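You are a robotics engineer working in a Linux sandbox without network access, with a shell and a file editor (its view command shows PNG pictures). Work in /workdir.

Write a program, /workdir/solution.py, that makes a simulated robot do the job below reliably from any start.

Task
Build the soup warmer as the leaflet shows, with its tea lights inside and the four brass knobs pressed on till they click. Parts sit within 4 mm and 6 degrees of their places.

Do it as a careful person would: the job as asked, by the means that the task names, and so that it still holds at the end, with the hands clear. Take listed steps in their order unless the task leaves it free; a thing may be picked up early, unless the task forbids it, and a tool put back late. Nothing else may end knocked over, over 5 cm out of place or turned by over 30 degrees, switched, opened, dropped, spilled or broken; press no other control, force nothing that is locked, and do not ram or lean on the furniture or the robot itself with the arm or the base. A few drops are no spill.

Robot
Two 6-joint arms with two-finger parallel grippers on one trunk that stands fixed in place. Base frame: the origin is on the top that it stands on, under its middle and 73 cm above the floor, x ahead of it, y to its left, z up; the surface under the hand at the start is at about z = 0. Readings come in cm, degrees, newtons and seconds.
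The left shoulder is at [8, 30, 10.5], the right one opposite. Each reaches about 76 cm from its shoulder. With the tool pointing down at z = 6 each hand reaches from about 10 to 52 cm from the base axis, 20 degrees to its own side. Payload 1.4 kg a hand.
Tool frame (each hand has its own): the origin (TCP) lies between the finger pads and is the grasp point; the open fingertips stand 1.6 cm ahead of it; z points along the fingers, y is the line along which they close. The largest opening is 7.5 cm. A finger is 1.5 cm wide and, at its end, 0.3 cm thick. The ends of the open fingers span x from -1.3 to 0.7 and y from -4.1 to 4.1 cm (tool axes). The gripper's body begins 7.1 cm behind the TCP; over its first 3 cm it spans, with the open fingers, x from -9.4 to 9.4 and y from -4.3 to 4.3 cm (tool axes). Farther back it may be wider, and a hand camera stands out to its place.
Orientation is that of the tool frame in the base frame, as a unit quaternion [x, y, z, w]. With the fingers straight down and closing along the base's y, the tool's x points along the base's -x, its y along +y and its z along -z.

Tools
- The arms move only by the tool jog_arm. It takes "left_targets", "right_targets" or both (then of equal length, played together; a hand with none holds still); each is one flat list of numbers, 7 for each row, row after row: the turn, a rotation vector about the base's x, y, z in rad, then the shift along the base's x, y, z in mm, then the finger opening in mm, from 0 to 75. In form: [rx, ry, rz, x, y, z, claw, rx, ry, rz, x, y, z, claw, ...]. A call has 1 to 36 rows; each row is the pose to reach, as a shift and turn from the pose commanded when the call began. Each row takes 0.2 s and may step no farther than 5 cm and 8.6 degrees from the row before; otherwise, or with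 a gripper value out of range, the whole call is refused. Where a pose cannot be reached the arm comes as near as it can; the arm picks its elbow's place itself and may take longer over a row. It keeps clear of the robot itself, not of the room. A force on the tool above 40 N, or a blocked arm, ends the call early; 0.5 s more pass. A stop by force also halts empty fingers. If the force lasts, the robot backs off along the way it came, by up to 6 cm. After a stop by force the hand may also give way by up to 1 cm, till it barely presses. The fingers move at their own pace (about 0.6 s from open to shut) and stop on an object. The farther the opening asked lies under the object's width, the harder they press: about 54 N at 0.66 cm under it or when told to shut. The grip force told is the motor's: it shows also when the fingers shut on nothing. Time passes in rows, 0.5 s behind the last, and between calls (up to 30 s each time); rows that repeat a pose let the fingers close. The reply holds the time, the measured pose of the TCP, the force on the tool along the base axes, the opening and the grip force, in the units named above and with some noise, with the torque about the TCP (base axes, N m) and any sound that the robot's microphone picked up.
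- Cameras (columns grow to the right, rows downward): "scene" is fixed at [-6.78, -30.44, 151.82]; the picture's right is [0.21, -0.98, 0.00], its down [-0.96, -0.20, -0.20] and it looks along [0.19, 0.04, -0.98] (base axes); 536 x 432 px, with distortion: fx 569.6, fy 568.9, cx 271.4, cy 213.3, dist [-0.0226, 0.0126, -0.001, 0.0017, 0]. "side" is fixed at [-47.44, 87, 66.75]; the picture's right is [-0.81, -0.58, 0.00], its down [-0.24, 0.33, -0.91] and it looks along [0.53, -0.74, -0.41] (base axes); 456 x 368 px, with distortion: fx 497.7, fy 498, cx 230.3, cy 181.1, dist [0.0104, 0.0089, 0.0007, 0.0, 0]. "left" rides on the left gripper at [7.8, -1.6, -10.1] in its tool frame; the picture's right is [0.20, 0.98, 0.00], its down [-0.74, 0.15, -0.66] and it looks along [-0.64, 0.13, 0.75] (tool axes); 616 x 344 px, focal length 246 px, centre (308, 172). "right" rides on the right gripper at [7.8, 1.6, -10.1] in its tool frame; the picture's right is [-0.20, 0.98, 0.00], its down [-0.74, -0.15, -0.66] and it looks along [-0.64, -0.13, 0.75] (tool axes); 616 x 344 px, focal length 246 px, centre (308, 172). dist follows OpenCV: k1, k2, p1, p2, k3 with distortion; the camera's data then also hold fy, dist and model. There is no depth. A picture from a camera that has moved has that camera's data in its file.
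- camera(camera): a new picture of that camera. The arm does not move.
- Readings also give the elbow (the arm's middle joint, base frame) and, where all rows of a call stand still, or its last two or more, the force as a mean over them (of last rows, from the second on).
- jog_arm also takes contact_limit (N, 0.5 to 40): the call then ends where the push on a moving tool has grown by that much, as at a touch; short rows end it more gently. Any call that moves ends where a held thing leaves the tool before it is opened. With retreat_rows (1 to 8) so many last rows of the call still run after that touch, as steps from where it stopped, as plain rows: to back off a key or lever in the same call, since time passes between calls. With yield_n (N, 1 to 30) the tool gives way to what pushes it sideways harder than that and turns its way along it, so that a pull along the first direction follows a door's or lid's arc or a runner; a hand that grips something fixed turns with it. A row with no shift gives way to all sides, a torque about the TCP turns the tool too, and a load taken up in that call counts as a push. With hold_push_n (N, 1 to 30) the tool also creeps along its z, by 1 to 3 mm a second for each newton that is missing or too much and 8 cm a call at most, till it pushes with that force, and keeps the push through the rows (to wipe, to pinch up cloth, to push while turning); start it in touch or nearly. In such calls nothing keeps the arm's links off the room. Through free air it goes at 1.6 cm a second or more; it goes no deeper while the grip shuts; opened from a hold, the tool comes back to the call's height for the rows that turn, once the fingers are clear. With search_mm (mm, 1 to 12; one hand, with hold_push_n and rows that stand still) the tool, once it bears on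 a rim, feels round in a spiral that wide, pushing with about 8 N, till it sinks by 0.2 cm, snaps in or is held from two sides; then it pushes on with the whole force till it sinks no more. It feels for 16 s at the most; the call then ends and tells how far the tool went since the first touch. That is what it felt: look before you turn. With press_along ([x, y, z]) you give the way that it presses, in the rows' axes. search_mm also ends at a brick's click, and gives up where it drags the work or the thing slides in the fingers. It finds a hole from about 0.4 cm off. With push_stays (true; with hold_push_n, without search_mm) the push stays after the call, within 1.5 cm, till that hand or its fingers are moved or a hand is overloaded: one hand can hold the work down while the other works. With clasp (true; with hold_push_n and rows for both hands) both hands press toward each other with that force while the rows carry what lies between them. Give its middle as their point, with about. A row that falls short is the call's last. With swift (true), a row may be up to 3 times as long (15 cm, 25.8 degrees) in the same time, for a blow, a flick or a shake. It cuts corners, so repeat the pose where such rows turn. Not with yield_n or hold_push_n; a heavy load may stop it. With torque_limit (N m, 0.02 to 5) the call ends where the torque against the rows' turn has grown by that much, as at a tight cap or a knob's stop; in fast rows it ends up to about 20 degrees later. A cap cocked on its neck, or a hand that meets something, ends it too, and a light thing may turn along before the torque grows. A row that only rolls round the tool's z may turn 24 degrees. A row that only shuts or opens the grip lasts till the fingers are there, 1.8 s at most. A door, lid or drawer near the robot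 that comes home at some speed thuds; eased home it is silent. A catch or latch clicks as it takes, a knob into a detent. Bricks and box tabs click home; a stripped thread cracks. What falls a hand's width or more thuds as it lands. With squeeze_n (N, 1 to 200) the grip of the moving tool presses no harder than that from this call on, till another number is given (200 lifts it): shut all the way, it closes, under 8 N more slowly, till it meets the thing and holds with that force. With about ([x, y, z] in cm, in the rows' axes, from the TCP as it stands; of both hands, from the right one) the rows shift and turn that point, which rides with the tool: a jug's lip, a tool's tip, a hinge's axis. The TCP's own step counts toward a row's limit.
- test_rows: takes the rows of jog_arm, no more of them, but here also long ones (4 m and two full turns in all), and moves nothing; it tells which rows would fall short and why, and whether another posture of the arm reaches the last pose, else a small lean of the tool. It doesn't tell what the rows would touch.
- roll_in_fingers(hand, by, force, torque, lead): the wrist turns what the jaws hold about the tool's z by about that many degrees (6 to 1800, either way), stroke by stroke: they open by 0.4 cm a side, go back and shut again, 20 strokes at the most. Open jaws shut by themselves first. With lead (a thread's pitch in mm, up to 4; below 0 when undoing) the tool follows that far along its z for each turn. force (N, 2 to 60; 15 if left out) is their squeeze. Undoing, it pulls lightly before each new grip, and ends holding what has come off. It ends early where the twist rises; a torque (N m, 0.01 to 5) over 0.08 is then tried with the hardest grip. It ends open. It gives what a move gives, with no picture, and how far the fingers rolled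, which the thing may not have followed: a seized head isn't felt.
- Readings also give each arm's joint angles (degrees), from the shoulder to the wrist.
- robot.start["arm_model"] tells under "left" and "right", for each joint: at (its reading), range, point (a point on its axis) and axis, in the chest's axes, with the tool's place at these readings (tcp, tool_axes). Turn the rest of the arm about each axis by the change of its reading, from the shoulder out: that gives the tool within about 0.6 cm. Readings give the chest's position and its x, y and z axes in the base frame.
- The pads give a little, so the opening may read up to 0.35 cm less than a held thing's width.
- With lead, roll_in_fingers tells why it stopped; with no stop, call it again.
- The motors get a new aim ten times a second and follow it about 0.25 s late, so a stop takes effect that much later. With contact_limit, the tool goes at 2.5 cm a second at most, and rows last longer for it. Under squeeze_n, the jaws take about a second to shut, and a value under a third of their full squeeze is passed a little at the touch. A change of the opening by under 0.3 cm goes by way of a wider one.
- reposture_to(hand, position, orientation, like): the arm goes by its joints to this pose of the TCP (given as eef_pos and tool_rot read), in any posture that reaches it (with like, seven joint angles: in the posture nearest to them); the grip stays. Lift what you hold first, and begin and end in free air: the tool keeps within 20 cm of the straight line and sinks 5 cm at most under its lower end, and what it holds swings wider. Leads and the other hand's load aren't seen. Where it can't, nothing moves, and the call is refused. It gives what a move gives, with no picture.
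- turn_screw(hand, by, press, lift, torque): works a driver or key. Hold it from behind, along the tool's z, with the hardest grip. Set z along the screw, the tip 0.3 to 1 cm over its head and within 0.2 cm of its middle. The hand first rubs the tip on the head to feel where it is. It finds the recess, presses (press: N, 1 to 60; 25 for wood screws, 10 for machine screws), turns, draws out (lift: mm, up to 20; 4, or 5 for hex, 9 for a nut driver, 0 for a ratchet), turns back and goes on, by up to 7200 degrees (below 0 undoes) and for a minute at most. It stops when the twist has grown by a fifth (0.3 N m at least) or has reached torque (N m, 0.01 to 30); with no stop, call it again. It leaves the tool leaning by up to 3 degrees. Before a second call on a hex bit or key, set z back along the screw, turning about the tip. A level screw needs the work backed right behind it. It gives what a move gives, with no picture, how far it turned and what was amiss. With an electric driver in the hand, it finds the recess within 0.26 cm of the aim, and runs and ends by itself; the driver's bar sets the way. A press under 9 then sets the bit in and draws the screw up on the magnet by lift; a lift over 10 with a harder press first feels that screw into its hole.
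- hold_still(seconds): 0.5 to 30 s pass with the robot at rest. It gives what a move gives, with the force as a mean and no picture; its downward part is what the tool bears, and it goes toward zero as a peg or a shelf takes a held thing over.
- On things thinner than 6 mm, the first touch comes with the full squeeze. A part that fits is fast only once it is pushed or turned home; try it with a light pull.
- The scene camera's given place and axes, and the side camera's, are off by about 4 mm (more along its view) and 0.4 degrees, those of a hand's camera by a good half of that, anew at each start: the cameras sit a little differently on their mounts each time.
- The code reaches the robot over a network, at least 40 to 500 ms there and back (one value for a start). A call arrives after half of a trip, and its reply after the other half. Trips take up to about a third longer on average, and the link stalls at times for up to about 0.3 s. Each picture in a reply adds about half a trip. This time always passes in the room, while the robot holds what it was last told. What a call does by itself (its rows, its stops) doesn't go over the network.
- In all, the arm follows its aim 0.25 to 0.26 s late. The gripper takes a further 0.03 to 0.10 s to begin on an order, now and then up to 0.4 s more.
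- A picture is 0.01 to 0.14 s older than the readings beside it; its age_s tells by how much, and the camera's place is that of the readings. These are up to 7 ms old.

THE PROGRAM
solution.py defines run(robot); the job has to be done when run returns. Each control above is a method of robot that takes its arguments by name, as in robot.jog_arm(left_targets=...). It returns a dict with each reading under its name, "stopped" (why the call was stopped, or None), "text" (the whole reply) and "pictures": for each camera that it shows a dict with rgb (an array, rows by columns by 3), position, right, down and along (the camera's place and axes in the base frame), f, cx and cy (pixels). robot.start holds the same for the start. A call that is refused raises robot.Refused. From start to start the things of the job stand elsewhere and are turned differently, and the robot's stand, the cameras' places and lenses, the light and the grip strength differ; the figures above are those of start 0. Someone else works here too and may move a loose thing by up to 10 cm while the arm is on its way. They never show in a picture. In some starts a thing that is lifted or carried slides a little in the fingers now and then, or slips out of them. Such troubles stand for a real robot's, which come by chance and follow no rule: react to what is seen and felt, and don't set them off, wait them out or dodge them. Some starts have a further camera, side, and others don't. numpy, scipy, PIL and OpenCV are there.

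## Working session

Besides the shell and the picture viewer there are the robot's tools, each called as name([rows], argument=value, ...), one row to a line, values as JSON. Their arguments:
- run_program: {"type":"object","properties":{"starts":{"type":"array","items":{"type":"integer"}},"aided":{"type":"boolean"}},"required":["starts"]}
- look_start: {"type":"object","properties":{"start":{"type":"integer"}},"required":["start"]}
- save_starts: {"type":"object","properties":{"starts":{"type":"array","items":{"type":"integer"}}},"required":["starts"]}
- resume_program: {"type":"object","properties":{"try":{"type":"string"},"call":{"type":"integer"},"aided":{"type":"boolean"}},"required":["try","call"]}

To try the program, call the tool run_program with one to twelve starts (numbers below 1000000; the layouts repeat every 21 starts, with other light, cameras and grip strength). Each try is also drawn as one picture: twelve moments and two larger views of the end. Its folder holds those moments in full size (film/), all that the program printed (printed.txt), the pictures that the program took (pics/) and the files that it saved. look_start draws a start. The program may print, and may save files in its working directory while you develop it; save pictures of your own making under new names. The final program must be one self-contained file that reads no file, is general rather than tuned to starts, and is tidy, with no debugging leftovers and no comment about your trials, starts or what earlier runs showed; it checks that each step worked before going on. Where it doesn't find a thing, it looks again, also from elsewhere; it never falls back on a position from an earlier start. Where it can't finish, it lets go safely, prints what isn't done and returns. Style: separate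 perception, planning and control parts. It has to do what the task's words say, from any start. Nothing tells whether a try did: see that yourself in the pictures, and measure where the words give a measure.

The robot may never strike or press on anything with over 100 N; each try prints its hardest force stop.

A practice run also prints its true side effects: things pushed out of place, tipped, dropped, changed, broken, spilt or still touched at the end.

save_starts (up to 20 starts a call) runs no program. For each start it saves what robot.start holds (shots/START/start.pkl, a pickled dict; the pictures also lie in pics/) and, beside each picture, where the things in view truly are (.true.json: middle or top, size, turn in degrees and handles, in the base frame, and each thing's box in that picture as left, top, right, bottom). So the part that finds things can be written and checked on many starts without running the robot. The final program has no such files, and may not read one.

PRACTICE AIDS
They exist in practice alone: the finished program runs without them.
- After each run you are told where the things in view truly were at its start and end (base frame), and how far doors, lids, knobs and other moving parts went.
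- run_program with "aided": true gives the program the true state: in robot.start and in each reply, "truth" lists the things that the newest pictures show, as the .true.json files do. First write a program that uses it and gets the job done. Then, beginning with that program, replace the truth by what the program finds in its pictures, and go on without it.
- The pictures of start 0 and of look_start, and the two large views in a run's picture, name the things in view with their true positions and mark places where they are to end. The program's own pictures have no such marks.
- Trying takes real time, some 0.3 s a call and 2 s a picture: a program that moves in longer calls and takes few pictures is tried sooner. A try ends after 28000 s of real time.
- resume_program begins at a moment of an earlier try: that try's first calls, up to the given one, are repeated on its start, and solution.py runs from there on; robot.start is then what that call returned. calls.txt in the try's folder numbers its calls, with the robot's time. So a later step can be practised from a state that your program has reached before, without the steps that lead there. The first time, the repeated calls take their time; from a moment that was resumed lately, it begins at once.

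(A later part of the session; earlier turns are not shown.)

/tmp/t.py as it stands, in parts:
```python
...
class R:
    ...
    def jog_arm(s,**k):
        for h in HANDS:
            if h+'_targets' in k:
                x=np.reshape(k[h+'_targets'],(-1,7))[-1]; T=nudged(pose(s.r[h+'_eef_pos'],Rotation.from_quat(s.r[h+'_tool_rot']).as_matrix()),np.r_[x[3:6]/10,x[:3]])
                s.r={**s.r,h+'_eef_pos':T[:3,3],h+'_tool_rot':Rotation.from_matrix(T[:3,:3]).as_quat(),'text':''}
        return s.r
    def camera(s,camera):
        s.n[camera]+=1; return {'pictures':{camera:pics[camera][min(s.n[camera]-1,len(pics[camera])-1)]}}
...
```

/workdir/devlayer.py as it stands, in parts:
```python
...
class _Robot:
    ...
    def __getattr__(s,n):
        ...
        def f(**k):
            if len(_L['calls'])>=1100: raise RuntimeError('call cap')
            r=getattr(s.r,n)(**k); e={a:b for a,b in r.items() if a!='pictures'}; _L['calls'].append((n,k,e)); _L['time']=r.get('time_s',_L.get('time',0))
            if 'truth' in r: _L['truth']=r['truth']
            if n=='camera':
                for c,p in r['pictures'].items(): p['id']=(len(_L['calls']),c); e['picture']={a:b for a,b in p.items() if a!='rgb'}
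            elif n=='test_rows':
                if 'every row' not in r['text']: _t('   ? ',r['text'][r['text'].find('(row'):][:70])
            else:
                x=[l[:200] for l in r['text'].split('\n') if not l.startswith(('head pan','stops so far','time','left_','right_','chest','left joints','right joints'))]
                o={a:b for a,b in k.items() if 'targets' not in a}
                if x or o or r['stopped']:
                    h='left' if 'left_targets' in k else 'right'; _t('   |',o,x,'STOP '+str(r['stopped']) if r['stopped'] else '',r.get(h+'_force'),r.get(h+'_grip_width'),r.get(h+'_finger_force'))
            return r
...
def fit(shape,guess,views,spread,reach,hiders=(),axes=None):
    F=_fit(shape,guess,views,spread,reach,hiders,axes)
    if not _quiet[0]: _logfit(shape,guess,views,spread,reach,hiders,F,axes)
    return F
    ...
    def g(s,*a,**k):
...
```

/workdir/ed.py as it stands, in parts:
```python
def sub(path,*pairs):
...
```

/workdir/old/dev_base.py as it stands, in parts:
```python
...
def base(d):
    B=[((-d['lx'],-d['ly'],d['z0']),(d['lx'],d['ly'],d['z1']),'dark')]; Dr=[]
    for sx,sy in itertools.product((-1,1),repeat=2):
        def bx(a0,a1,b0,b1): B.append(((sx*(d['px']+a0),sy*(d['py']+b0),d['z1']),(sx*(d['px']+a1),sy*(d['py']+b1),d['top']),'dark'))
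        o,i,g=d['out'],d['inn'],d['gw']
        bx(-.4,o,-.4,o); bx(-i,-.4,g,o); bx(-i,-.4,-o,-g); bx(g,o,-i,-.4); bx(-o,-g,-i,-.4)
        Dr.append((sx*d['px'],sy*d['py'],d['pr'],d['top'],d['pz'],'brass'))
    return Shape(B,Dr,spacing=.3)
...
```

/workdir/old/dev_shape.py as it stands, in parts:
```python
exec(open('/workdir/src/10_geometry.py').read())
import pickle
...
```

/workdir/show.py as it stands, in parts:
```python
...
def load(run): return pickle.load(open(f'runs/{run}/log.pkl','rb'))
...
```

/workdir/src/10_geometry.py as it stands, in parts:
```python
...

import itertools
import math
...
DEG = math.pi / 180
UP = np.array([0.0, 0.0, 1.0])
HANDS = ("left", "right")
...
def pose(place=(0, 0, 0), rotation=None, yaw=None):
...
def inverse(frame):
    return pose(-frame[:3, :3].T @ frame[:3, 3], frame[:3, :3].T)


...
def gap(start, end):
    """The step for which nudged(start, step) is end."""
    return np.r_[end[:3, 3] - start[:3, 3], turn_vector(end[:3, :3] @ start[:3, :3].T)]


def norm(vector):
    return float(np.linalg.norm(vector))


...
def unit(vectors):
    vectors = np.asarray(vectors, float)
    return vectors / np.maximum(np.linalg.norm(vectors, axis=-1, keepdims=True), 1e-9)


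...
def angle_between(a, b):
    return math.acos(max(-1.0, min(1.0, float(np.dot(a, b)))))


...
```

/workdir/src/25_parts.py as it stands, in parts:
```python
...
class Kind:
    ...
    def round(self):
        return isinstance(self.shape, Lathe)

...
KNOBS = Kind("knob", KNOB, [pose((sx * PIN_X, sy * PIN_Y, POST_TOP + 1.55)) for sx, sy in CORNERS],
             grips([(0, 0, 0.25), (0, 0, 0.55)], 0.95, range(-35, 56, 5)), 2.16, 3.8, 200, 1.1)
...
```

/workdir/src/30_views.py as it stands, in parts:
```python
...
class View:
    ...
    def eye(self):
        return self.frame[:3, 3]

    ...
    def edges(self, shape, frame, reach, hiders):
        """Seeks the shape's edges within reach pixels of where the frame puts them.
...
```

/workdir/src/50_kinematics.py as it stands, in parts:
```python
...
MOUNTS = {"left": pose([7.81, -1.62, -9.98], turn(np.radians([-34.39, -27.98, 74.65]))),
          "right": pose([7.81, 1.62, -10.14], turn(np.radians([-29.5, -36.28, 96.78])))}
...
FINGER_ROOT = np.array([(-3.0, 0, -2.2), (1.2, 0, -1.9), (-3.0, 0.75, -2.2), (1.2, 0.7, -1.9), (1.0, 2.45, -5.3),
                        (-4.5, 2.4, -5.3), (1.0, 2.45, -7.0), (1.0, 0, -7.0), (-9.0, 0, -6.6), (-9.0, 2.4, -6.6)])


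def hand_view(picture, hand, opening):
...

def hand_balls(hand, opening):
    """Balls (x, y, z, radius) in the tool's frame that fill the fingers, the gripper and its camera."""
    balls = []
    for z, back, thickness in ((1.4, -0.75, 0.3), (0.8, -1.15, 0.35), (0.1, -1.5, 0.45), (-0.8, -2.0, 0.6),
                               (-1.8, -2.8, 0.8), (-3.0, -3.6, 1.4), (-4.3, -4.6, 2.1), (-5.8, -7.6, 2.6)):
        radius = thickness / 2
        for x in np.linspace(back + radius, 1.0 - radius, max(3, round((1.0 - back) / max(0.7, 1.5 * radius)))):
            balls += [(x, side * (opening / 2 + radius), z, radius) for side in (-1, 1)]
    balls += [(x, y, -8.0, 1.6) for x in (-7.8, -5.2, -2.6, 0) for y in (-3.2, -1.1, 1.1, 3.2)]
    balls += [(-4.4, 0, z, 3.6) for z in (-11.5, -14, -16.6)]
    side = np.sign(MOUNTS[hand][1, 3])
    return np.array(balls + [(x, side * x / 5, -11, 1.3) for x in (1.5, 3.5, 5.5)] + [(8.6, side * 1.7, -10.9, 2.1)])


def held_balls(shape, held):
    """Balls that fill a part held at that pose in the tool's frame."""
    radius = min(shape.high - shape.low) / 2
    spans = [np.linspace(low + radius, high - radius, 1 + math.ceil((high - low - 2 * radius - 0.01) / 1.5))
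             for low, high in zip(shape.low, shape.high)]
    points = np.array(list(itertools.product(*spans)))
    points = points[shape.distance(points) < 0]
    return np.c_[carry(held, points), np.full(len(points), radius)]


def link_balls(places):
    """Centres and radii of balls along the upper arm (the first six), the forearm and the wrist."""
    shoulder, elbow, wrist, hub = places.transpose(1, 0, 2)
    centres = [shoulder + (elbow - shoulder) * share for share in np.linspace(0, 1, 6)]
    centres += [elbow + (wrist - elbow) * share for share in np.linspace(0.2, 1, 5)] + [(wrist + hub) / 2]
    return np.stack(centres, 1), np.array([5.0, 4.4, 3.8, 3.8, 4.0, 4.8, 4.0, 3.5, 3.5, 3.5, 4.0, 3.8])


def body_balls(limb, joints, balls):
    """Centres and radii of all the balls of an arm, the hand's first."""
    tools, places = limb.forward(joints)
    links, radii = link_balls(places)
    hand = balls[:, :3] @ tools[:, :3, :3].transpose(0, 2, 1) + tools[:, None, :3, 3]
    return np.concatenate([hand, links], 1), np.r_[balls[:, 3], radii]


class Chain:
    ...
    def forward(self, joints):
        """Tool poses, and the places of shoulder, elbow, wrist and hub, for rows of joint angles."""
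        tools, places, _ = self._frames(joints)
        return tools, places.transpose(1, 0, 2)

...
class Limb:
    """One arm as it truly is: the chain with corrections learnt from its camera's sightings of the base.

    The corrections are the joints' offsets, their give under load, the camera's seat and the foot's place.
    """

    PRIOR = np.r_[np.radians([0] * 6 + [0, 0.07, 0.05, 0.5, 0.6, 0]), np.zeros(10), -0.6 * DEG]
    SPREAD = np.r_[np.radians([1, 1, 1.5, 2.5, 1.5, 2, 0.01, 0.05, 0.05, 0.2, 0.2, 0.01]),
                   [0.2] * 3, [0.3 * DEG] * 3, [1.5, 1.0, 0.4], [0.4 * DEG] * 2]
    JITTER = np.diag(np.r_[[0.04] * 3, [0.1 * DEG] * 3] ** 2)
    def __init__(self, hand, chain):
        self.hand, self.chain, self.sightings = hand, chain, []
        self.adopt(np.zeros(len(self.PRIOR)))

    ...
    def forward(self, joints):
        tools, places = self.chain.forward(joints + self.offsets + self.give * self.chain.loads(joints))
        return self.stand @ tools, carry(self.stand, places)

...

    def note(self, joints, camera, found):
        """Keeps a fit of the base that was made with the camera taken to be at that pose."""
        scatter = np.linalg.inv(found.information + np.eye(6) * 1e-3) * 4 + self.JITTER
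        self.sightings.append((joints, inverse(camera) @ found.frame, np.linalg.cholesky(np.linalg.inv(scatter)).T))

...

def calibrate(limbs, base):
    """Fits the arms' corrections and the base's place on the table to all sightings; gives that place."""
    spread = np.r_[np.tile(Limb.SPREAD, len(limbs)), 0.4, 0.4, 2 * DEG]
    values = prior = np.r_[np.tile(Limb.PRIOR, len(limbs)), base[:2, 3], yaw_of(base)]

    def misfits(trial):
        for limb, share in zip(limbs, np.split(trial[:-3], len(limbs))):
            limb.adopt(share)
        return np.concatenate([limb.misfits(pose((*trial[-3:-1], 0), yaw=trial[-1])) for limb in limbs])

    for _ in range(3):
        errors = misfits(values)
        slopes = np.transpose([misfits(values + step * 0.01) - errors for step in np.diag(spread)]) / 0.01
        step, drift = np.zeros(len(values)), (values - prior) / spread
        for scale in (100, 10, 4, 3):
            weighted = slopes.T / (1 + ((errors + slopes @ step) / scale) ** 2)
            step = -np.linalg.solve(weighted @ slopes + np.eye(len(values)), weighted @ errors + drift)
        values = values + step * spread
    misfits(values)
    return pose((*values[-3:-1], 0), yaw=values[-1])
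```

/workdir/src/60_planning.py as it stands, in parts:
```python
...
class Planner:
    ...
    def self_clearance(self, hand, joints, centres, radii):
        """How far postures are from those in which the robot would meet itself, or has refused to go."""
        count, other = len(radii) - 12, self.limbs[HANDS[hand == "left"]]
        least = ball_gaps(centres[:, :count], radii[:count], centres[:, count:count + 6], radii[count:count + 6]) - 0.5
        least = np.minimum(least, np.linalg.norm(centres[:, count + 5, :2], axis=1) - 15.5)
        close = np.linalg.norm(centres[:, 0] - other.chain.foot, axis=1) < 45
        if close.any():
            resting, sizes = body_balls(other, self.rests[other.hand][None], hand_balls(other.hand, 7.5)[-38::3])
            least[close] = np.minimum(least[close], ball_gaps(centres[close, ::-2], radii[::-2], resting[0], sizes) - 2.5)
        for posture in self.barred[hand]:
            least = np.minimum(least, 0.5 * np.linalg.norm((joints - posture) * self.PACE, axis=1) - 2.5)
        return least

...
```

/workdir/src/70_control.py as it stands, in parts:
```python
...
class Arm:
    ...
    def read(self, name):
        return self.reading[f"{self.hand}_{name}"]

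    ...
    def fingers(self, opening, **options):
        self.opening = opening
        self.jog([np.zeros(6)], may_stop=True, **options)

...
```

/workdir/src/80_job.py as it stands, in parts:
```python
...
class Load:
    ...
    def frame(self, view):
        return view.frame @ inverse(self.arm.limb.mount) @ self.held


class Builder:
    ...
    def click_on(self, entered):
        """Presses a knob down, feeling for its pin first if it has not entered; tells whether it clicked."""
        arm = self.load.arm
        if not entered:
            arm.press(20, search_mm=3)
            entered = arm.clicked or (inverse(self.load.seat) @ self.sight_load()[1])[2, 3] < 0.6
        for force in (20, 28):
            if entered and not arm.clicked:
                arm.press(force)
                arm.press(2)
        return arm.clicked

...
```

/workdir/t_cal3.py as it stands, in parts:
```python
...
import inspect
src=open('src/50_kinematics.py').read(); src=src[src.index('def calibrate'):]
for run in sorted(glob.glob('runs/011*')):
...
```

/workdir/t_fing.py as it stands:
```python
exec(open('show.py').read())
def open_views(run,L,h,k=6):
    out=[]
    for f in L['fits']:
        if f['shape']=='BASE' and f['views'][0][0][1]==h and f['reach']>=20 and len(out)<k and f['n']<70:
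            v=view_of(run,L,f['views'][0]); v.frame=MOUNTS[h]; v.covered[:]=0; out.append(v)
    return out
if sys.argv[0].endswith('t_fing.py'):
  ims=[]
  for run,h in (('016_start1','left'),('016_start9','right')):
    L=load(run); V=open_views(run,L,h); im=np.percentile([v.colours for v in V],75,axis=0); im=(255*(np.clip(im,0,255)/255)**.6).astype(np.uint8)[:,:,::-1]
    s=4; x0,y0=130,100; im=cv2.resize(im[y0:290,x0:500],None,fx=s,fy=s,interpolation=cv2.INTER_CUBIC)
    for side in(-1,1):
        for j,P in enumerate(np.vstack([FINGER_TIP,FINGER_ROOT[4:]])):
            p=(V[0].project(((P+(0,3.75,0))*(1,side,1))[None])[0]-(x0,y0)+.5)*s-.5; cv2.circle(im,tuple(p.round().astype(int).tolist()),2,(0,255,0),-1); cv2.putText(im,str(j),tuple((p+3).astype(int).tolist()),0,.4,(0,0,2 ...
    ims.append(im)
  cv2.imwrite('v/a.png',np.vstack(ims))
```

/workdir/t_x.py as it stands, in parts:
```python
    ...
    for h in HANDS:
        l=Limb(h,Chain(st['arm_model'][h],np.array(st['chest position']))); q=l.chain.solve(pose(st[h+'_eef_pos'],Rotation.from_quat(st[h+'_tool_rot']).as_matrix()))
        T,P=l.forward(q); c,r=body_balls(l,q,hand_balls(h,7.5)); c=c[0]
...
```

```bash
cd /workdir; cat > t_kin.py <<'E'
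exec(open('show.py').read())
import re
TN={'CUP':'candle cup','LIGHT':'tea light','KNOB':'brass corner knob'}
def events(pre,sh):
  for run in sorted(r[5:] for p in pre.split(',') for r in glob.glob(f'runs/{p}*')):
    L=load(run); fs={}; kind=globals()[sh+'S']
    for i,f in enumerate(L['fits']): fs.setdefault(f['n'],[]).append((i,f))
    first=False
    for line in open(f'runs/{run}/trace.txt'):
        n=int(line[1:].split()[0]) if line[0]=='[' else 0
        if '] seat ' in line: first=True
        if '. in ' in line and n in fs and fs[n][0][1]['shape']==sh and first:
            first=False; T=L['calls'][n-1][2]['truth']; k1,k2=[f['F'] for _,f in fs[n][:2]]; B=fs[n][-1][1]['F']; K=(k2 if k2[1]>k1[1]+.1 else k1)
            tb=[t for c in L['calls'][:n] for t in c[2].get('truth',[]) if t['name']=='warmer base'][-1]; tb=pose((*tb['centre'][:2],0),yaw=tb['yaw']*DEG)
            tk=min([t for t in T if t['name']==TN[sh]],key=lambda t:norm(np.array(t['centre'])-K[0][:3,3]))
            e=min([K[0][:3,3]-(B[0]@s)[:3,3] for s in kind.seats],key=norm); t=min([tk['centre']-(tb@s)[:3,3] for s in kind.seats],key=norm)
            v=fs[n][0][1]['views'][0][1]; tool=v@inverse(MOUNTS[fs[n][0][1]['views'][0][0][1]]); ray=unit(K[0][:3,3]-v[:3,3]); side=unit(np.cross(UP,ray)); fw=np.cross(side,UP)
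            yield run,L,n,fs[n],e*10,t*10,ray,fw,side,tool,K,B
if sys.argv[0].endswith('t_kin.py'):
  for run,L,n,f,e,t,ray,fw,side,tool,K,B in events(sys.argv[1],sys.argv[2]):
    d=e-t; print(run[2:],n,f"p{angle_between(tool[:3,2],-UP)/DEG:.0f} el{-ray[2]:.2f} z {e[2]:.0f}/{t[2]:.0f} est f{e@fw:+.1f} s{e@side:+.1f} err ray {d@ray:+.1f} side {d@side:+.1f} up {d@np.cross(ray,side):+.1f} held",(inverse(tool)@K[0])[:3,3].round(2),f"B {B[1]:.2f} {B[2]} {B[3]*10:.1f}")
E
OMP_NUM_THREADS=1 python3 t_kin.py 015,016 KNOB
```

```text
5_start0 501 p6 el0.77 z 5/5 est f-0.4 s+0.3 err ray -1.0 side -0.2 up -0.7 held [ 0.41 -0.18  0.86] B 0.95 119 0.6
5_start0 534 p10 el0.72 z 5/6 est f-0.1 s+0.8 err ray -0.4 side +0.4 up -0.4 held [ 0.35 -0.19  0.92] B 0.89 52 0.9
5_start0 596 p11 el0.71 z 6/7 est f+0.6 s-0.3 err ray +0.0 side +0.2 up -1.1 held [ 0.42 -0.18  0.87] B 0.86 40 0.9
5_start0 634 p35 el0.99 z 5/2 est f-1.0 s+0.3 err ray -2.2 side -0.2 up +0.1 held [ 0.13 -0.16  0.92] B 0.96 73 2.1
5_start2 534 p5 el0.78 z 5/5 est f-1.5 s-0.5 err ray -1.2 side -1.3 up -1.2 held [ 0.23 -0.25  1.52] B 0.87 168 0.8
5_start2 576 p7 el0.76 z 5/6 est f+0.2 s+0.6 err ray -0.4 side -0.1 up -0.7 held [ 0.44 -0.07  1.1 ] B 0.99 162 0.7
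5_start2 616 p10 el0.72 z 3/5 est f+1.2 s-0.3 err ray +2.1 side +0.7 up -0.0 held [ 0.3  -0.26  1.48] B 0.98 38 1.8
5_start2 704 p33 el0.42 z 9/11 est f+0.3 s-0.3 err ray -0.5 side +1.7 up -1.5 held [ 0.64 -0.23  1.62] B 0.65 4 3.8
5_start2 829 p35 el0.38 z 11/12 est f+2.1 s+1.2 err ray -2.9 side +1.3 up -1.6 held [ 0.45 -0.26  1.49] B 0.91 7 3.7
5_start2 1209 p33 el0.42 z 11/12 est f+0.8 s+0.6 err ray -1.4 side +1.0 up -1.2 held [ 0.57 -0.26  1.38] B 0.94 6 3.7
5_start4 516 p1 el0.83 z 15/12 est f-1.0 s-0.8 err ray -3.3 side +0.1 up +1.4 held [0.36 0.02 1.06] B 0.95 143 0.5
5_start4 609 p4 el0.78 z 5/5 est f-0.0 s-0.4 err ray -0.1 side -0.4 up +0.1 held [0.23 0.03 1.07] B 0.95 123 0.7
5_start4 649 p17 el0.95 z 3/3 est f-1.5 s-0.5 err ray -0.4 side +0.5 up -1.3 held [0.02 0.   1.15] B 0.89 67 1.3
5_start4 706 p25 el0.51 z 10/12 est f+0.9 s+0.4 err ray -0.4 side -0.5 up -1.5 held [0.26 0.03 1.03] B 0.52 4 3.8
5_start4 867 p19 el0.61 z 7/6 est f-1.4 s-0.6 err ray -1.7 side -0.6 up -0.0 held [0.26 0.04 1.12] B 0.93 47 1.0
5_start4 915 p32 el0.40 z 13/12 est f+2.8 s-0.0 err ray -1.9 side -0.6 up +0.8 held [0.23 0.05 1.18] B 0.73 8 3.7
5_start4 1207 p16 el0.64 z 12/12 est f+0.3 s-0.7 err ray +0.2 side +0.1 up +1.1 held [ 0.15 -0.01  1.35] B 0.76 4 3.7
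5_start4 1385 p16 el0.65 z 11/12 est f+1.5 s-1.0 err ray -0.3 side -0.6 up -0.8 held [0.41 0.03 1.06] B 0.74 4 3.8
5_start4 1547 p16 el0.64 z 11/12 est f+0.5 s-0.7 err ray -1.9 side -0.6 up -2.6 held [0.15 0.01 1.17] B 1.00 2 3.8
6_start10 515 p5 el0.76 z 6/6 est f-0.3 s-0.2 err ray -0.5 side -0.2 up -0.0 held [ 0.04 -0.12  1.07] B 0.92 95 0.7
6_start10 546 p9 el0.71 z 4/5 est f-0.4 s+0.4 err ray +0.1 side -0.4 up +0.1 held [ 0.07 -0.14  1.08] B 0.94 45 2.2
6_start10 580 p10 el0.71 z 6/6 est f+0.1 s-0.6 err ray +0.2 side +0.4 up +0.2 held [ 0.13 -0.11  1.21] B 0.99 13 3.7
6_start10 618 p10 el0.71 z 5/5 est f-0.6 s+0.7 err ray -0.3 side -0.2 up -0.1 held [ 0.1  -0.11  1.1 ] B 0.00 0 4.7
6_start11 875 p7 el0.75 z 13/12 est f+1.2 s+0.9 err ray -2.5 side -0.7 up -0.4 held [0.28 0.12 1.1 ] B 0.87 176 0.6
6_start11 984 p7 el0.76 z 11/12 est f+0.1 s+0.2 err ray -0.7 side -1.0 up -1.5 held [0.19 0.1  1.47] B 0.87 175 0.6
6_start11 1017 p13 el0.70 z 11/12 est f+0.9 s+1.2 err ray -0.6 side -1.0 up -0.6 held [0.35 0.09 1.62] B 0.69 43 0.9
6_start11 1090 p16 el0.65 z 6/7 est f-0.7 s+0.2 err ray +0.5 side -0.5 up -0.1 held [0.24 0.11 1.36] B 0.89 47 1.0
6_start13 675 p6 el0.77 z 4/5 est f-0.4 s-0.2 err ray +0.2 side -0.1 up -0.1 held [ 0.27 -0.18  1.3 ] B 0.91 125 0.7
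6_start13 711 p10 el0.72 z 5/6 est f-1.0 s+0.1 err ray -0.2 side +0.1 up -0.9 held [ 0.16 -0.2   1.37] B 0.93 44 2.2
6_start13 758 p25 el0.52 z 3/5 est f-0.5 s+0.4 err ray +0.8 side +0.4 up -0.7 held [ 0.26 -0.2   1.31] B 0.86 49 0.8
6_start13 783 p36 el0.37 z 4/5 est f-1.5 s+1.1 err ray -1.6 side +2.1 up -0.8 held [ 0.46 -0.21  1.37] B 1.00 1 3.8
6_start17 552 p6 el0.76 z 13/12 est f+0.5 s+1.3 err ray -2.4 side -1.7 up -0.4 held [ 0.44 -0.02  0.6 ] B 0.88 175 0.5
6_start17 628 p10 el0.71 z 4/5 est f-0.4 s+0.4 err ray +0.9 side -0.4 up -0.2 held [ 0.21 -0.04  0.84] B 0.81 48 0.8
6_start17 662 p26 el0.49 z 11/12 est f+0.8 s+1.6 err ray -0.3 side -0.6 up -0.5 held [ 0.34 -0.03  0.77] B 0.87 45 0.9
6_start17 797 p19 el0.59 z 7/8 est f+0.6 s+0.6 err ray +1.3 side -0.1 up +0.7 held [ 0.32 -0.05  0.88] B 0.50 2 3.8
6_start4 786 p6 el0.77 z 11/12 est f+0.9 s-1.2 err ray -0.8 side -0.9 up -1.1 held [0.2  0.03 1.33] B 0.87 176 0.6
6_start4 834 p29 el0.46 z 4/6 est f+0.3 s-0.2 err ray +0.8 side -0.2 up -0.9 held [0.32 0.02 1.08] B 0.79 46 0.9
6_start4 986 p14 el0.67 z 4/3 est f+0.2 s+0.8 err ray +0.1 side +1.6 up +1.1 held [0.27 0.03 1.36] B 0.00 0 4.7
6_start6 957 p5 el0.78 z 5/6 est f+0.2 s+0.0 err ray +1.3 side +0.5 up +0.4 held [0.25 0.12 1.46] B 0.86 51 0.8
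6_start6 996 p5 el0.78 z 4/5 est f-0.4 s+0.2 err ray +0.3 side -0.8 up -0.9 held [0.24 0.12 1.25] B 0.92 42 0.8
6_start6 1036 p7 el0.75 z 12/12 est f+1.3 s+0.8 err ray -0.9 side +0.1 up -0.1 held [0.26 0.12 1.24] B 0.99 121 0.7
6_start7 556 p10 el0.69 z 4/5 est f-0.4 s+0.4 err ray +0.1 side -0.5 up -0.6 held [-0.21 -0.22  1.21] B 0.96 46 2.2
6_start7 590 p5 el0.76 z 6/7 est f-0.1 s+0.5 err ray -0.2 side -0.1 up -0.9 held [-0.06 -0.19  1.18] B 0.88 128 0.7
6_start7 636 p55 el0.02 z 10/12 est f+0.5 s+0.0 err ray -0.6 side -0.9 up -1.3 held [-0.28 -0.18  1.71] B 0.72 7 3.7
6_start7 713 p58 el-0.05 z 11/12 est f+10.3 s-0.1 err ray +2.6 side -0.7 up -0.7 held [-0.11 -0.28  1.31] B 0.74 46 4.8
6_start7 796 p53 el0.03 z 11/12 est f+1.4 s+0.6 err ray -0.4 side +0.8 up -0.8 held [-0.13 -0.18  1.36] B 0.83 7 3.7
6_start7 864 p54 el0.06 z 10/12 est f-0.9 s-0.0 err ray +1.9 side -4.8 up -1.4 held [ 0.26 -0.04  1.72] B 0.00 8 4.7
6_start7 1005 p10 el0.69 z 4/5 est f+0.2 s+0.2 err ray +0.4 side -0.5 up -0.2 held [-0.27 -0.22  1.14] B 0.69 41 2.2
6_start8 643 p18 el0.95 z 2/7 est f-0.5 s-0.2 err ray +4.4 side +1.4 up +0.1 held [-0.39 -0.11  1.56] B 0.79 94 0.5
6_start8 681 p54 el0.07 z 11/12 est f+1.7 s+0.8 err ray +1.5 side -0.3 up -0.7 held [ 0.23 -0.03  1.75] B 0.88 7 3.6
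```

```bash
cd /workdir; cat > t_srch.py <<'E'
exec(open('t_kin.py').read().split('def events')[0])
for run in sorted(r[5:] for p in sys.argv[1].split(',') for r in glob.glob(f'runs/{p}*')):
    L=load(run); C=L['calls']
    for n,(nm,k,e) in enumerate(C):
        if 'search_mm' in k:
            h='left' if 'left_targets' in k else 'right'
            def off(m,step):
                while C[m][0]!='camera': m+=step
                T=C[m][2]['truth']; tb=[t for c in C[:m+1] for t in c[2].get('truth',[]) if t['name']=='warmer base'][-1]; B=pose((*tb['centre'][:2],0),yaw=tb['yaw']*DEG)
                return min([(t['centre']-(B@s)[:3,3])*10 for t in T if t['name']=='brass corner knob' and (t['centre'][2]>9.45 or step>0) for s in KNOBS.seats]+[np.full(3,99.)],key=lambda v:norm(v[:2])+(9 if v[2]<1.5 else 0)),tb
            (a,b0),(b,b1)=off(n,-1),off(n,1); R=Rotation.from_quat(e[h+'_tool_rot']).as_matrix(); t0=[c[2]['time_s'] for c in C[:n] if 'time_s' in c[2]][-1]
            print(run[2:],n+1,f"p{angle_between(R[:,2],-UP)/DEG:.0f}",a.round(0),b.round(0),f"{e['time_s']-t0:.0f}s",'base',(np.subtract(b1['centre'],b0['centre'])[:2]*10).round(0),str(e['stopped'])[-70:] if e['stopped'] else '')
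E
OMP_NUM_THREADS=1 python3 t_srch.py 016
```

```text
6_start11 876 p5 [ 2.  3. 12.] [ 2.  3. 12.] 18s base [0. 0.] 
6_start11 895 p6 [ 2.  2. 12.] [ 2.  2. 12.] 18s base [0. 0.] 
6_start11 911 p7 [ 2.  3. 12.] [ 2.  3. 12.] 18s base [0. 0.] 
6_start11 934 p7 [ 2.  1. 12.] [ 2.  2. 12.] 18s base [0. 0.] 
6_start11 985 p6 [ 1.  2. 12.] [-0. -0.  1.] 7s base [0. 0.]  or is held from two sides; the commanded pose is now the measured one
6_start11 1018 p14 [ 1.  3. 12.] [ 2.  3. 12.] 18s base [0. 0.] 
6_start17 553 p8 [ 1.  4. 12.] [ 1.  4. 12.] 17s base [0. 0.] 
6_start17 566 p8 [ 0.  3. 12.] [ 0.  3. 12.] 17s base [0. 0.] 
6_start17 583 p9 [ 0.  5. 12.] [ 0.  5. 12.] 17s base [0. 0.] 
6_start17 663 p36 [-1.  2. 12.] [-0.  3. 12.] 17s base [0. 0.] 
6_start4 787 p11 [ 2.  1. 12.] [ 2.  1. 12.] 17s base [0. 0.] 
6_start6 1037 p10 [ 1.  2. 12.] [ 1.  2. 12.] 17s base [0. 0.] 
6_start6 1052 p11 [ 1.  1. 12.] [ 0. -0.  1.] 9s base [0. 0.]  or is held from two sides; the commanded pose is now the measured one
6_start7 637 p67 [ 0.  1. 12.] [ 4.  3. 11.] 9s base [0. 0.]  or is held from two sides; the commanded pose is now the measured one
6_start7 714 p70 [ 7.  3. 12.] [-0.  0.  1.] 19s base [0. 0.] 
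6_start7 797 p57 [ 2.  1. 12.] [0. 0. 1.] 2s base [0. 0.] 
6_start7 814 p60 [ 2.  1. 12.] [1. 1. 2.] 7s base [0. 0.]  or is held from two sides; the commanded pose is now the measured one
6_start7 865 p54 [ 3.  5. 12.] [0. 0. 1.] 11s base [0. 0.]  or is held from two sides; the commanded pose is now the measured one
6_start7 893 p56 [ 3.  1. 12.] [0. 0. 1.] 11s base [0. 0.]  or is held from two sides; the commanded pose is now the measured one
6_start7 919 p55 [ 4.  1. 12.] [0. 0. 1.] 11s base [0. 0.]  or is held from two sides; the commanded pose is now the measured one
6_start7 945 p55 [ 3.  3. 12.] [0. 0. 1.] 11s base [0. 0.]  or is held from two sides; the commanded pose is now the measured one
6_start8 682 p62 [-0.  1. 12.] [-1.  0.  2.] 10s base [0. 0.]  or is held from two sides; the commanded pose is now the measured one
```

```bash
cd /workdir; sed -n '550,554p' runs/016_start17/calls.txt | cut -c1-120; cat > exp/search.py <<'E'
import numpy as np
def run(robot):
    def show(tag):
        r=robot.camera(camera='right'); print(tag,[(t['centre'],t['tilt']) for t in r['truth'] if 'knob' in t['name'] and t['centre'][2]>9],[t['centre'] for t in r['truth'] if t['name']=='warmer base'])
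    show('before')
    r=robot.jog_arm(right_targets=[0]*70,hold_push_n=20,press_along=[0,0,-1],search_mm=MM); print(r['time_s']-robot.start['time_s'],r['stopped'],r.get('heard'),r['right_force'],[l for l in r['text'].split('\n') if 'went' in l])
    show('after')
E
sed 's/=MM/=7/' exp/search.py > solution.py
```

```text
550 739.8 s jog_arm
551 741.4 s jog_arm
552 741.4 s camera
553 758.5 s jog_arm
554 758.5 s camera
```

resume_program(try="016_start17", call=552, aided=true)

```text
start 17: the program ran to its end; ended at 757 s after 3 calls; force stops 0; side effects: warmer knob is still touched; picture: runs/017_start17/film.png
truly, at the start (base frame, cm): warmer base middle [36.4, -8.7, 4.8], turned -101.0 degrees; candle cup middle [25.8, 41.8, 0.9], turned -50.0 degrees; tea light middle [14.1, 22.2, 0.9], turned 72.0 degrees; candle cup middle [22.1, 10.1, 1.8], turned -169.0 degrees; tea light middle [37.5, 41.1, 0.9], turned -89.0 degrees; candle cup middle [12.1, -2.6, 0.9], turned 18.0 degrees; tea light middle [13.4, 7.4, 0.9], turned -51.0 degrees; long flower tile middle [44.2, -40.5, 3.7], turned -90.0 degrees; long flower tile middle [38.8, -40.5, 3.7], turned -90.0 degrees; short flower tile middle [33.0, -33.7, 3.7], turned -90.0 degrees; short flower tile middle [33.0, -47.3, 3.7], turned -90.0 degrees; warmer grate middle [39.0, 20.5, 2.4], turned -90.0 degrees; brass corner knob middle [59.9, -40.2, 0.9], turned -87.0 degrees; brass corner knob middle [29.2, -38.0, 1.8], turned 110.0 degrees; brass corner knob middle [13.6, -43.0, 0.9], turned -10.0 degrees; brass corner knob middle [38.5, -22.6, 0.9], turned 120.0 degrees
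truly, at the end (base frame, cm): warmer base middle [36.4, -8.7, 4.8], turned -101.0 degrees; candle cup middle [37.6, -2.8, 2.7], turned -137.0 degrees; tea light middle [36.2, -8.8, 3.1], turned 32.0 degrees; candle cup middle [35.2, -14.6, 2.7], turned 178.0 degrees; tea light middle [37.6, -2.7, 3.1], turned -142.0 degrees; candle cup middle [36.3, -8.8, 2.7], turned -8.0 degrees; tea light middle [35.2, -14.7, 3.1], turned -80.0 degrees; long flower tile middle [41.7, -9.7, 4.6], turned 79.0 degrees; long flower tile middle [30.9, -7.6, 4.6], turned 79.0 degrees; short flower tile middle [34.4, -18.4, 4.6], turned -11.0 degrees; short flower tile middle [38.3, 1.2, 4.6], turned -11.0 degrees; warmer grate middle [36.4, -8.7, 8.1], turned -101.0 degrees; brass corner knob middle [59.9, -40.2, 0.9], turned -87.0 degrees; brass corner knob middle [29.3, -17.1, 10.5], turned 143.0 degrees; brass corner knob middle [13.6, -43.0, 0.9], turned -10.0 degrees; brass corner knob middle [38.5, -22.6, 0.9], turned 120.0 degrees
before [([29.3, -17.1, 10.5], 1)] [[36.4, -8.7, 4.8]]
17.0 None None [0.6, 3.4, 11.3] ['the right tool went since the first touch: [0.11, -0.05, -0.01]']
after [([29.3, -17.1, 10.5], 3)] [[36.4, -8.7, 4.8]]
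```

```bash
cd /workdir; sed 's/=MM/=12/; s/hold_push_n=20/hold_push_n=3/' exp/search.py > solution.py
```

```text
(no output)
```

resume_program(try="016_start17", call=552, aided=true)

```text
start 17: the program ran to its end; ended at 757 s after 3 calls; force stops 0; side effects: warmer knob is still touched; picture: runs/018_start17/film.png
truly, at the start (base frame, cm): warmer base middle [36.4, -8.7, 4.8], turned -101.0 degrees; candle cup middle [25.8, 41.8, 0.9], turned -50.0 degrees; tea light middle [14.1, 22.2, 0.9], turned 72.0 degrees; candle cup middle [22.1, 10.1, 1.8], turned -169.0 degrees; tea light middle [37.5, 41.1, 0.9], turned -89.0 degrees; candle cup middle [12.1, -2.6, 0.9], turned 18.0 degrees; tea light middle [13.4, 7.4, 0.9], turned -51.0 degrees; long flower tile middle [44.2, -40.5, 3.7], turned -90.0 degrees; long flower tile middle [38.8, -40.5, 3.7], turned -90.0 degrees; short flower tile middle [33.0, -33.7, 3.7], turned -90.0 degrees; short flower tile middle [33.0, -47.3, 3.7], turned -90.0 degrees; warmer grate middle [39.0, 20.5, 2.4], turned -90.0 degrees; brass corner knob middle [59.9, -40.2, 0.9], turned -87.0 degrees; brass corner knob middle [29.2, -38.0, 1.8], turned 110.0 degrees; brass corner knob middle [13.6, -43.0, 0.9], turned -10.0 degrees; brass corner knob middle [38.5, -22.6, 0.9], turned 120.0 degrees
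truly, at the end (base frame, cm): warmer base middle [36.4, -8.7, 4.8], turned -101.0 degrees; candle cup middle [37.6, -2.8, 2.7], turned -137.0 degrees; tea light middle [36.2, -8.8, 3.1], turned 32.0 degrees; candle cup middle [35.2, -14.6, 2.7], turned 178.0 degrees; tea light middle [37.6, -2.7, 3.1], turned -142.0 degrees; candle cup middle [36.3, -8.8, 2.7], turned -8.0 degrees; tea light middle [35.2, -14.7, 3.1], turned -80.0 degrees; long flower tile middle [41.7, -9.7, 4.6], turned 79.0 degrees; long flower tile middle [30.9, -7.6, 4.6], turned 79.0 degrees; short flower tile middle [34.4, -18.4, 4.6], turned -11.0 degrees; short flower tile middle [38.3, 1.2, 4.6], turned -11.0 degrees; warmer grate middle [36.4, -8.7, 8.1], turned -101.0 degrees; brass corner knob middle [59.9, -40.2, 0.9], turned -87.0 degrees; brass corner knob middle [29.1, -16.9, 10.5], turned 143.0 degrees; brass corner knob middle [13.6, -43.0, 0.9], turned -10.0 degrees; brass corner knob middle [38.5, -22.6, 0.9], turned 120.0 degrees
before [([29.3, -17.1, 10.5], 1)] [[36.4, -8.7, 4.8]]
17.0 None None [-2.6, -2.0, 6.2] ['the right tool went since the first touch: [-0.09, 0.3, -0.05]']
after [([29.1, -16.9, 10.5], 4)] [[36.4, -8.7, 4.8]]
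```

```bash
cd /workdir; grep -E "^\[1062 " runs/016_start6/trace.txt | cut -c1-140; n=$(grep -E "^\[1062 .*KNOB" runs/016_start6/trace.txt | sed -E 's/.* f([0-9]+) .*/\1/'); OMP_NUM_THREADS=1 python3 show.py 016_start6 $n r=60 s=3 c=2; cp v/a.png v/b.png; OMP_NUM_THREADS=1 python3 show.py 016_start6 $n r=0 s=1 c=2; python3 -c "
import cv2,numpy as np
a,b=cv2.imread('v/a.png'),cv2.imread('v/b.png'); b=cv2.copyMakeBorder(b,0,0,0,a.shape[1]-b.shape[1],0); cv2.imwrite('v/a.png',np.vstack([a,b]))"
```

```text
[1062 1594s]    f339 BOARD sup 0.00 n0 d4.3 at [31.97 19.22  0.  ] T0 moved [0. 0. 0. 0. 0. 0.]
[1062 1594s]    f340 BOARD sup 0.74 n116 d1.3 at [ 32.53 -41.29  -0.01] T0 moved [-0.9 -0.4 -0.1  0.  -0.  -0.1]
[1062 1594s]    f341 KNOB sup 0.60 n122 d3.1 at [ 15.35 -26.03   0.34] T74 moved [-5.5  2.7 -4.8  0.1 74.4  0.1]
[1062 1594s]    -> truth [15.7, -25.4, 0.9] y-40.0 T0 knob[ 15.4 -26.    0.3]T74r+0.00
[1062 1594s]   TROUBLE a knob lies where it cannot be gripped
[1062 1594s] recover
```

View /workdir/v/a.png

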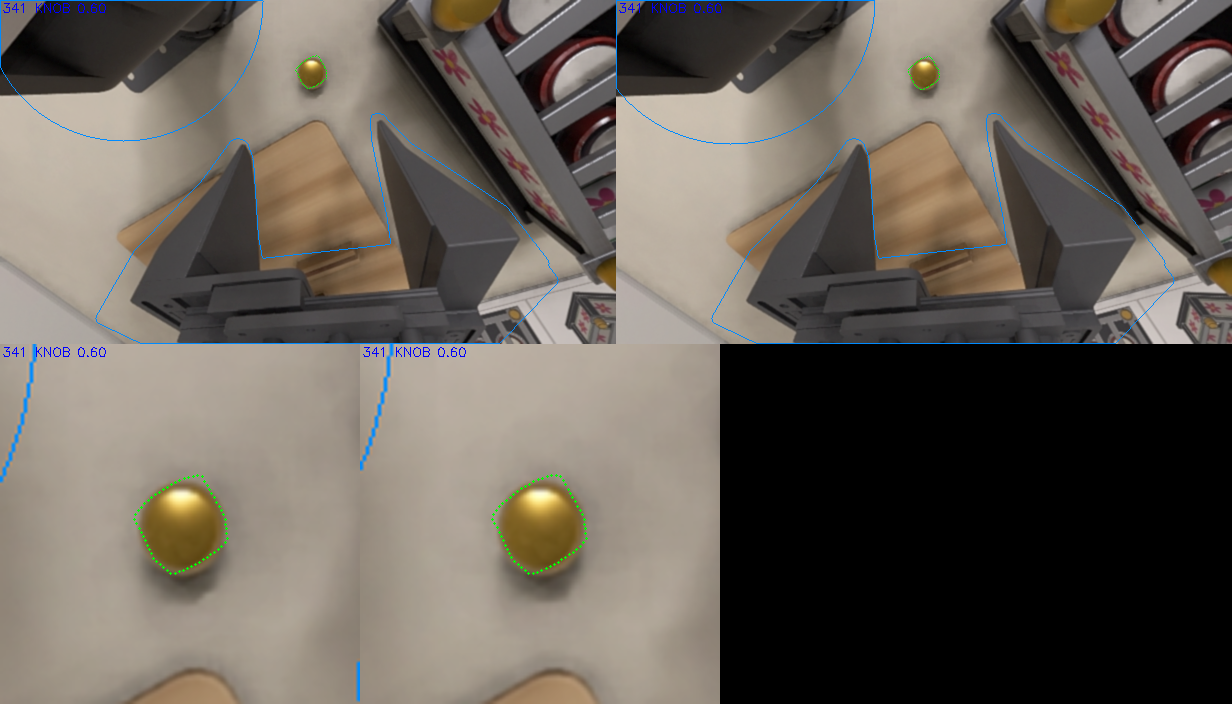

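```bash
cd /workdir; cp -r src old/src_v3; cat ed.py; cat > e1.py <<'E'
from ed import sub
sub('50_kinematics.py',
('def hand_balls(hand, opening):','def held_balls'),
'''class Fingers:
    """The edges of the two fingers that the hand's own camera sees, in the tool's frame."""

    CORNERS = np.array([(-4.3, 0, -3.77), (-0.73, 0, 1.4), (0.5, 0, 1.54), (0.68, 0.21, 1.45), (0.87, 0.6, -1.56),
                        (1.01, 1.55, -4.2)])
    OUTWARD, COUNTS = [(0, -1, 0), (0, -1, 0), (1, 0, 1), (0, 1, 0), (0, 1, 0)], [24, 5, 2, 10, 16]

    def __init__(self, opening):
        corners = self.CORNERS + (0, opening / 2, 0)
        points = np.vstack([np.linspace(a, b, 2 * count + 1)[1::2] for a, b, count in zip(corners, corners[1:], self.COUNTS)])
        ways = [np.repeat(way, self.COUNTS, 0) for way in (unit(np.diff(corners, axis=0)), self.OUTWARD)]
        self.edges = [np.vstack([half, half * (1, -1, 1)]) for half in (points, *ways)]

    def outline(self, eye, pixel_angle):
        return (*self.edges, np.full(len(self.edges[0]), "dark"))


def fit_fingers(views, hand, opening):
    """Where the fingers appear if the camera sits as drawn; the views are merged to brighten the background."""
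    view = copy.copy(views[0])
    view.colours = np.percentile([each.colours for each in views], 75, axis=0).astype(np.float32)
    view.frame, view.covered, view.cues = MOUNTS[hand], np.zeros_like(view.covered), {}
    return fit(Fingers(opening), pose(), [view], [0.25] * 6, 12)


def hand_balls(hand, opening):
    """Balls (x, y, z, radius) in the tool's frame that fill the fingers, the gripper and its camera."""
    balls = []
    for i, share in enumerate(np.linspace(0, 1, 11) ** 1.5):
        radius = 0.15 + share
        back, front = -0.75 - 7.6 * share + radius, 0.75 + 0.3 * share - radius
        for x in np.linspace(back, front, 2 if i % 2 else 3 + i // 4):
            balls += [(x, side * (opening / 2 + radius), 1.4 - 7.2 * share, radius) for side in (-1, 1)]
    balls += [(x, y, -8.0, 1.6) for x in (-7.8, -5.2, -2.6, 0) for y in (-3.2, -1.1, 1.1, 3.2)]
    balls += [(-4.4, 0, z, 3.6) for z in (-11.5, -14, -16.6)]
    side = np.sign(MOUNTS[hand][1, 3])
    return np.array(balls + [(x, side * x / 5, -11, 1.3) for x in (1.5, 3.5, 5.5)] + [(8.6, side * 1.7, -10.9, 2.1)])


''',
('def link_balls(places):','def body_balls'),
'''def link_centres(places):
    """Centres of the balls along the upper arm (the first six), the forearm and the wrist's motors."""
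    shoulder, elbow, wrist, hub = places.transpose(1, 0, 2)
    hinge = unit(np.cross(elbow - shoulder, wrist - elbow))
    bend = elbow + 0.06 * (wrist - elbow) + 0.23 * np.cross(wrist - elbow, hinge)
    centres = [*np.linspace(shoulder, elbow, 6), *np.linspace(bend, wrist, 6), (wrist + hub) / 2]
    return np.stack(centres + [hub + 5.5 * unit(np.cross(hub - wrist, hinge))], 1)


''',
'''    links, radii = link_balls(places)
''','',
'np.concatenate([hand, links], 1), np.r_[balls[:, 3], radii]','np.concatenate([hand, link_centres(places)], 1), np.r_[balls[:, 3], LINK_RADII]',
'''(-9.0, 2.4, -6.6)])
''','''(-9.0, 2.4, -6.6)])
LINK_RADII = [5.0, 4.4, 3.8, 3.8, 4.0, 4.8, 4.5, 4.0, 3.5, 3.5, 3.5, 4.0, 3.8, 4.2]
''',
'''self.hand, self.chain, self.sightings = hand, chain, []''','''self.hand, self.chain, self.sightings, self.fingers = hand, chain, [], None''',
('    def note(self, joints','def calibrate'),
'''    def weighed(self, camera, found):
        """A fit that was made with the camera taken to be at that pose: what it saw, and how much that counts."""
        scatter = np.linalg.inv(found.information + np.eye(6) * 1e-3) * 4 + self.JITTER
        return inverse(camera) @ found.frame, np.linalg.cholesky(np.linalg.inv(scatter)).T

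    def note_base(self, joints, camera, found):
        self.sightings.append((joints, *self.weighed(camera, found)))

    def note_fingers(self, found):
        self.fingers = self.weighed(MOUNTS[self.hand], found)

    def misfits(self, base):
        errors = [self.fingers[1] @ gap(pose(), self.mount @ self.fingers[0])] if self.fingers else []
        if self.sightings:
            joints, seen, weights = map(np.array, zip(*self.sightings))
            errors += [weight @ gap(base, frame) for weight, frame in zip(weights, self.forward(joints)[0] @ self.mount @ seen)]
        return np.ravel(errors)


''',
"corrections learnt from its camera's sightings of the base.","corrections learnt from its camera's sightings of base and fingers.")
sub('10_geometry.py','import itertools','import copy\nimport itertools')
sub('60_planning.py','len(radii) - 12','len(radii) - len(LINK_RADII)')
E
python3 e1.py; cat > t_x.py <<'E'
exec(open('t_fing.py').read().split("if sys.argv[0].endswith('t_fing")[0])
for run in sorted(r[5:] for r in glob.glob('runs/016*')):
    L=load(run); out=[]
    if not L['states'] or 'start5' in run: continue
    for h in HANDS:
        V=open_views(run,L,h); w=7.49
        f=fit_fingers(V,h,w); g=gap(MOUNTS[h],inverse(f.frame)@MOUNTS[h]); f2=fit_fingers(V[:3],h,w); f3=fit_fingers(V[-3:],h,w)
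        out.append(f"{f.support:.2f} {(g[:3]*10).round(1)} cal {(L['states'][-1][3][h][12:15]*10).round(1)} d{norm(gap(f2.frame,f3.frame)[:3])*10:.1f}")
    print(run[4:],*out)
print(np.sqrt(np.diag(np.linalg.inv(f.information)*4))*np.r_[[10]*3,[1/DEG]*3], len(hand_balls('left',3)))
E
OMP_NUM_THREADS=1 python3 t_x.py
```

```text
def sub(path,*pairs):
    p='/workdir/src/'+path if not path.endswith('layer.py') and '/' not in path else path; s=open(p).read()
    for a,b in zip(pairs[::2],pairs[1::2]):
        if isinstance(a,tuple):
            i=s.index(a[0]); j=s.index(a[1],i) if a[1] else len(s); s=s[:i]+b+s[j:]
        else:
            assert s.count(a)==1,(s.count(a),a); s=s.replace(a,b)
    open(p,'w').write(s)
start1 0.93 [ 0.8  1.7 -1.6] cal [ 0.6  0.6 -0.3] d0.0 0.93 [ 0.8 -0.8 -0.5] cal [-0.   0.2  0.2] d0.0
start10 0.92 [ 1.5  1.8 -0.1] cal [1.4 0.8 0.3] d0.1 0.91 [-3.1 -0.1  0.2] cal [-2.4  0.7  0.7] d0.1
start11 0.91 [-0.3 -0.8 -0.8] cal [-0.  -0.4  0.3] d0.0 0.93 [ 0.2 -1.7 -3.4] cal [ 0.9 -0.8 -2.7] d0.3
start13 0.93 [-3.9  1.5  3.5] cal [-3.7  0.4  5.2] d0.0 0.88 [ 0.   1.2 -3. ] cal [ 0.4  1.6 -2.2] d0.1
start14 0.95 [-1.8  2.6  0.8] cal [-2.   1.7  1.7] d0.1 0.90 [-0.  -2.  -0.8] cal [-0.3 -0.9  0.8] d0.0
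start17 0.92 [-0.8  0.7 -2.8] cal [-0.2 -0.2 -1.4] d0.1 0.92 [-0.4 -0.2  4.2] cal [-0.6  0.1  3.4] d0.0
start4 0.93 [-0.   3.2 -0.4] cal [-0.1  2.2 -0.3] d0.1 0.93 [ 0.5 -1.  -0.4] cal [ 0.6 -0.6  0. ] d0.2
start6 0.91 [-1.1 -0.1  0.2] cal [-1.  -0.6  1.4] d0.1 0.94 [ 0.  -1.8 -1.7] cal [ 0.4 -0.8 -1.9] d0.2
start7 0.91 [-1.5  1.5 -2.4] cal [-0.4  0.9 -0.7] d0.2 0.92 [ 3.5  1.4 -0.8] cal [ 3.6  2.  -1.3] d0.1
start8 0.92 [-1.  -0.   0.3] cal [-0.3 -0.8  1. ] d0.0 0.91 [ 1.2 -0.6 -1. ] cal [ 1.4 -0.3 -1. ] d0.2
start9 0.91 [ 2.5 -1.6 -4.3] cal [ 3.4 -1.8 -2.5] d0.0 0.91 [ 2.1 -0.4 -0.2] cal [1.9 0.7 0.1] d0.0
[0.46 0.41 0.7  0.53 0.62 0.97] 91
```

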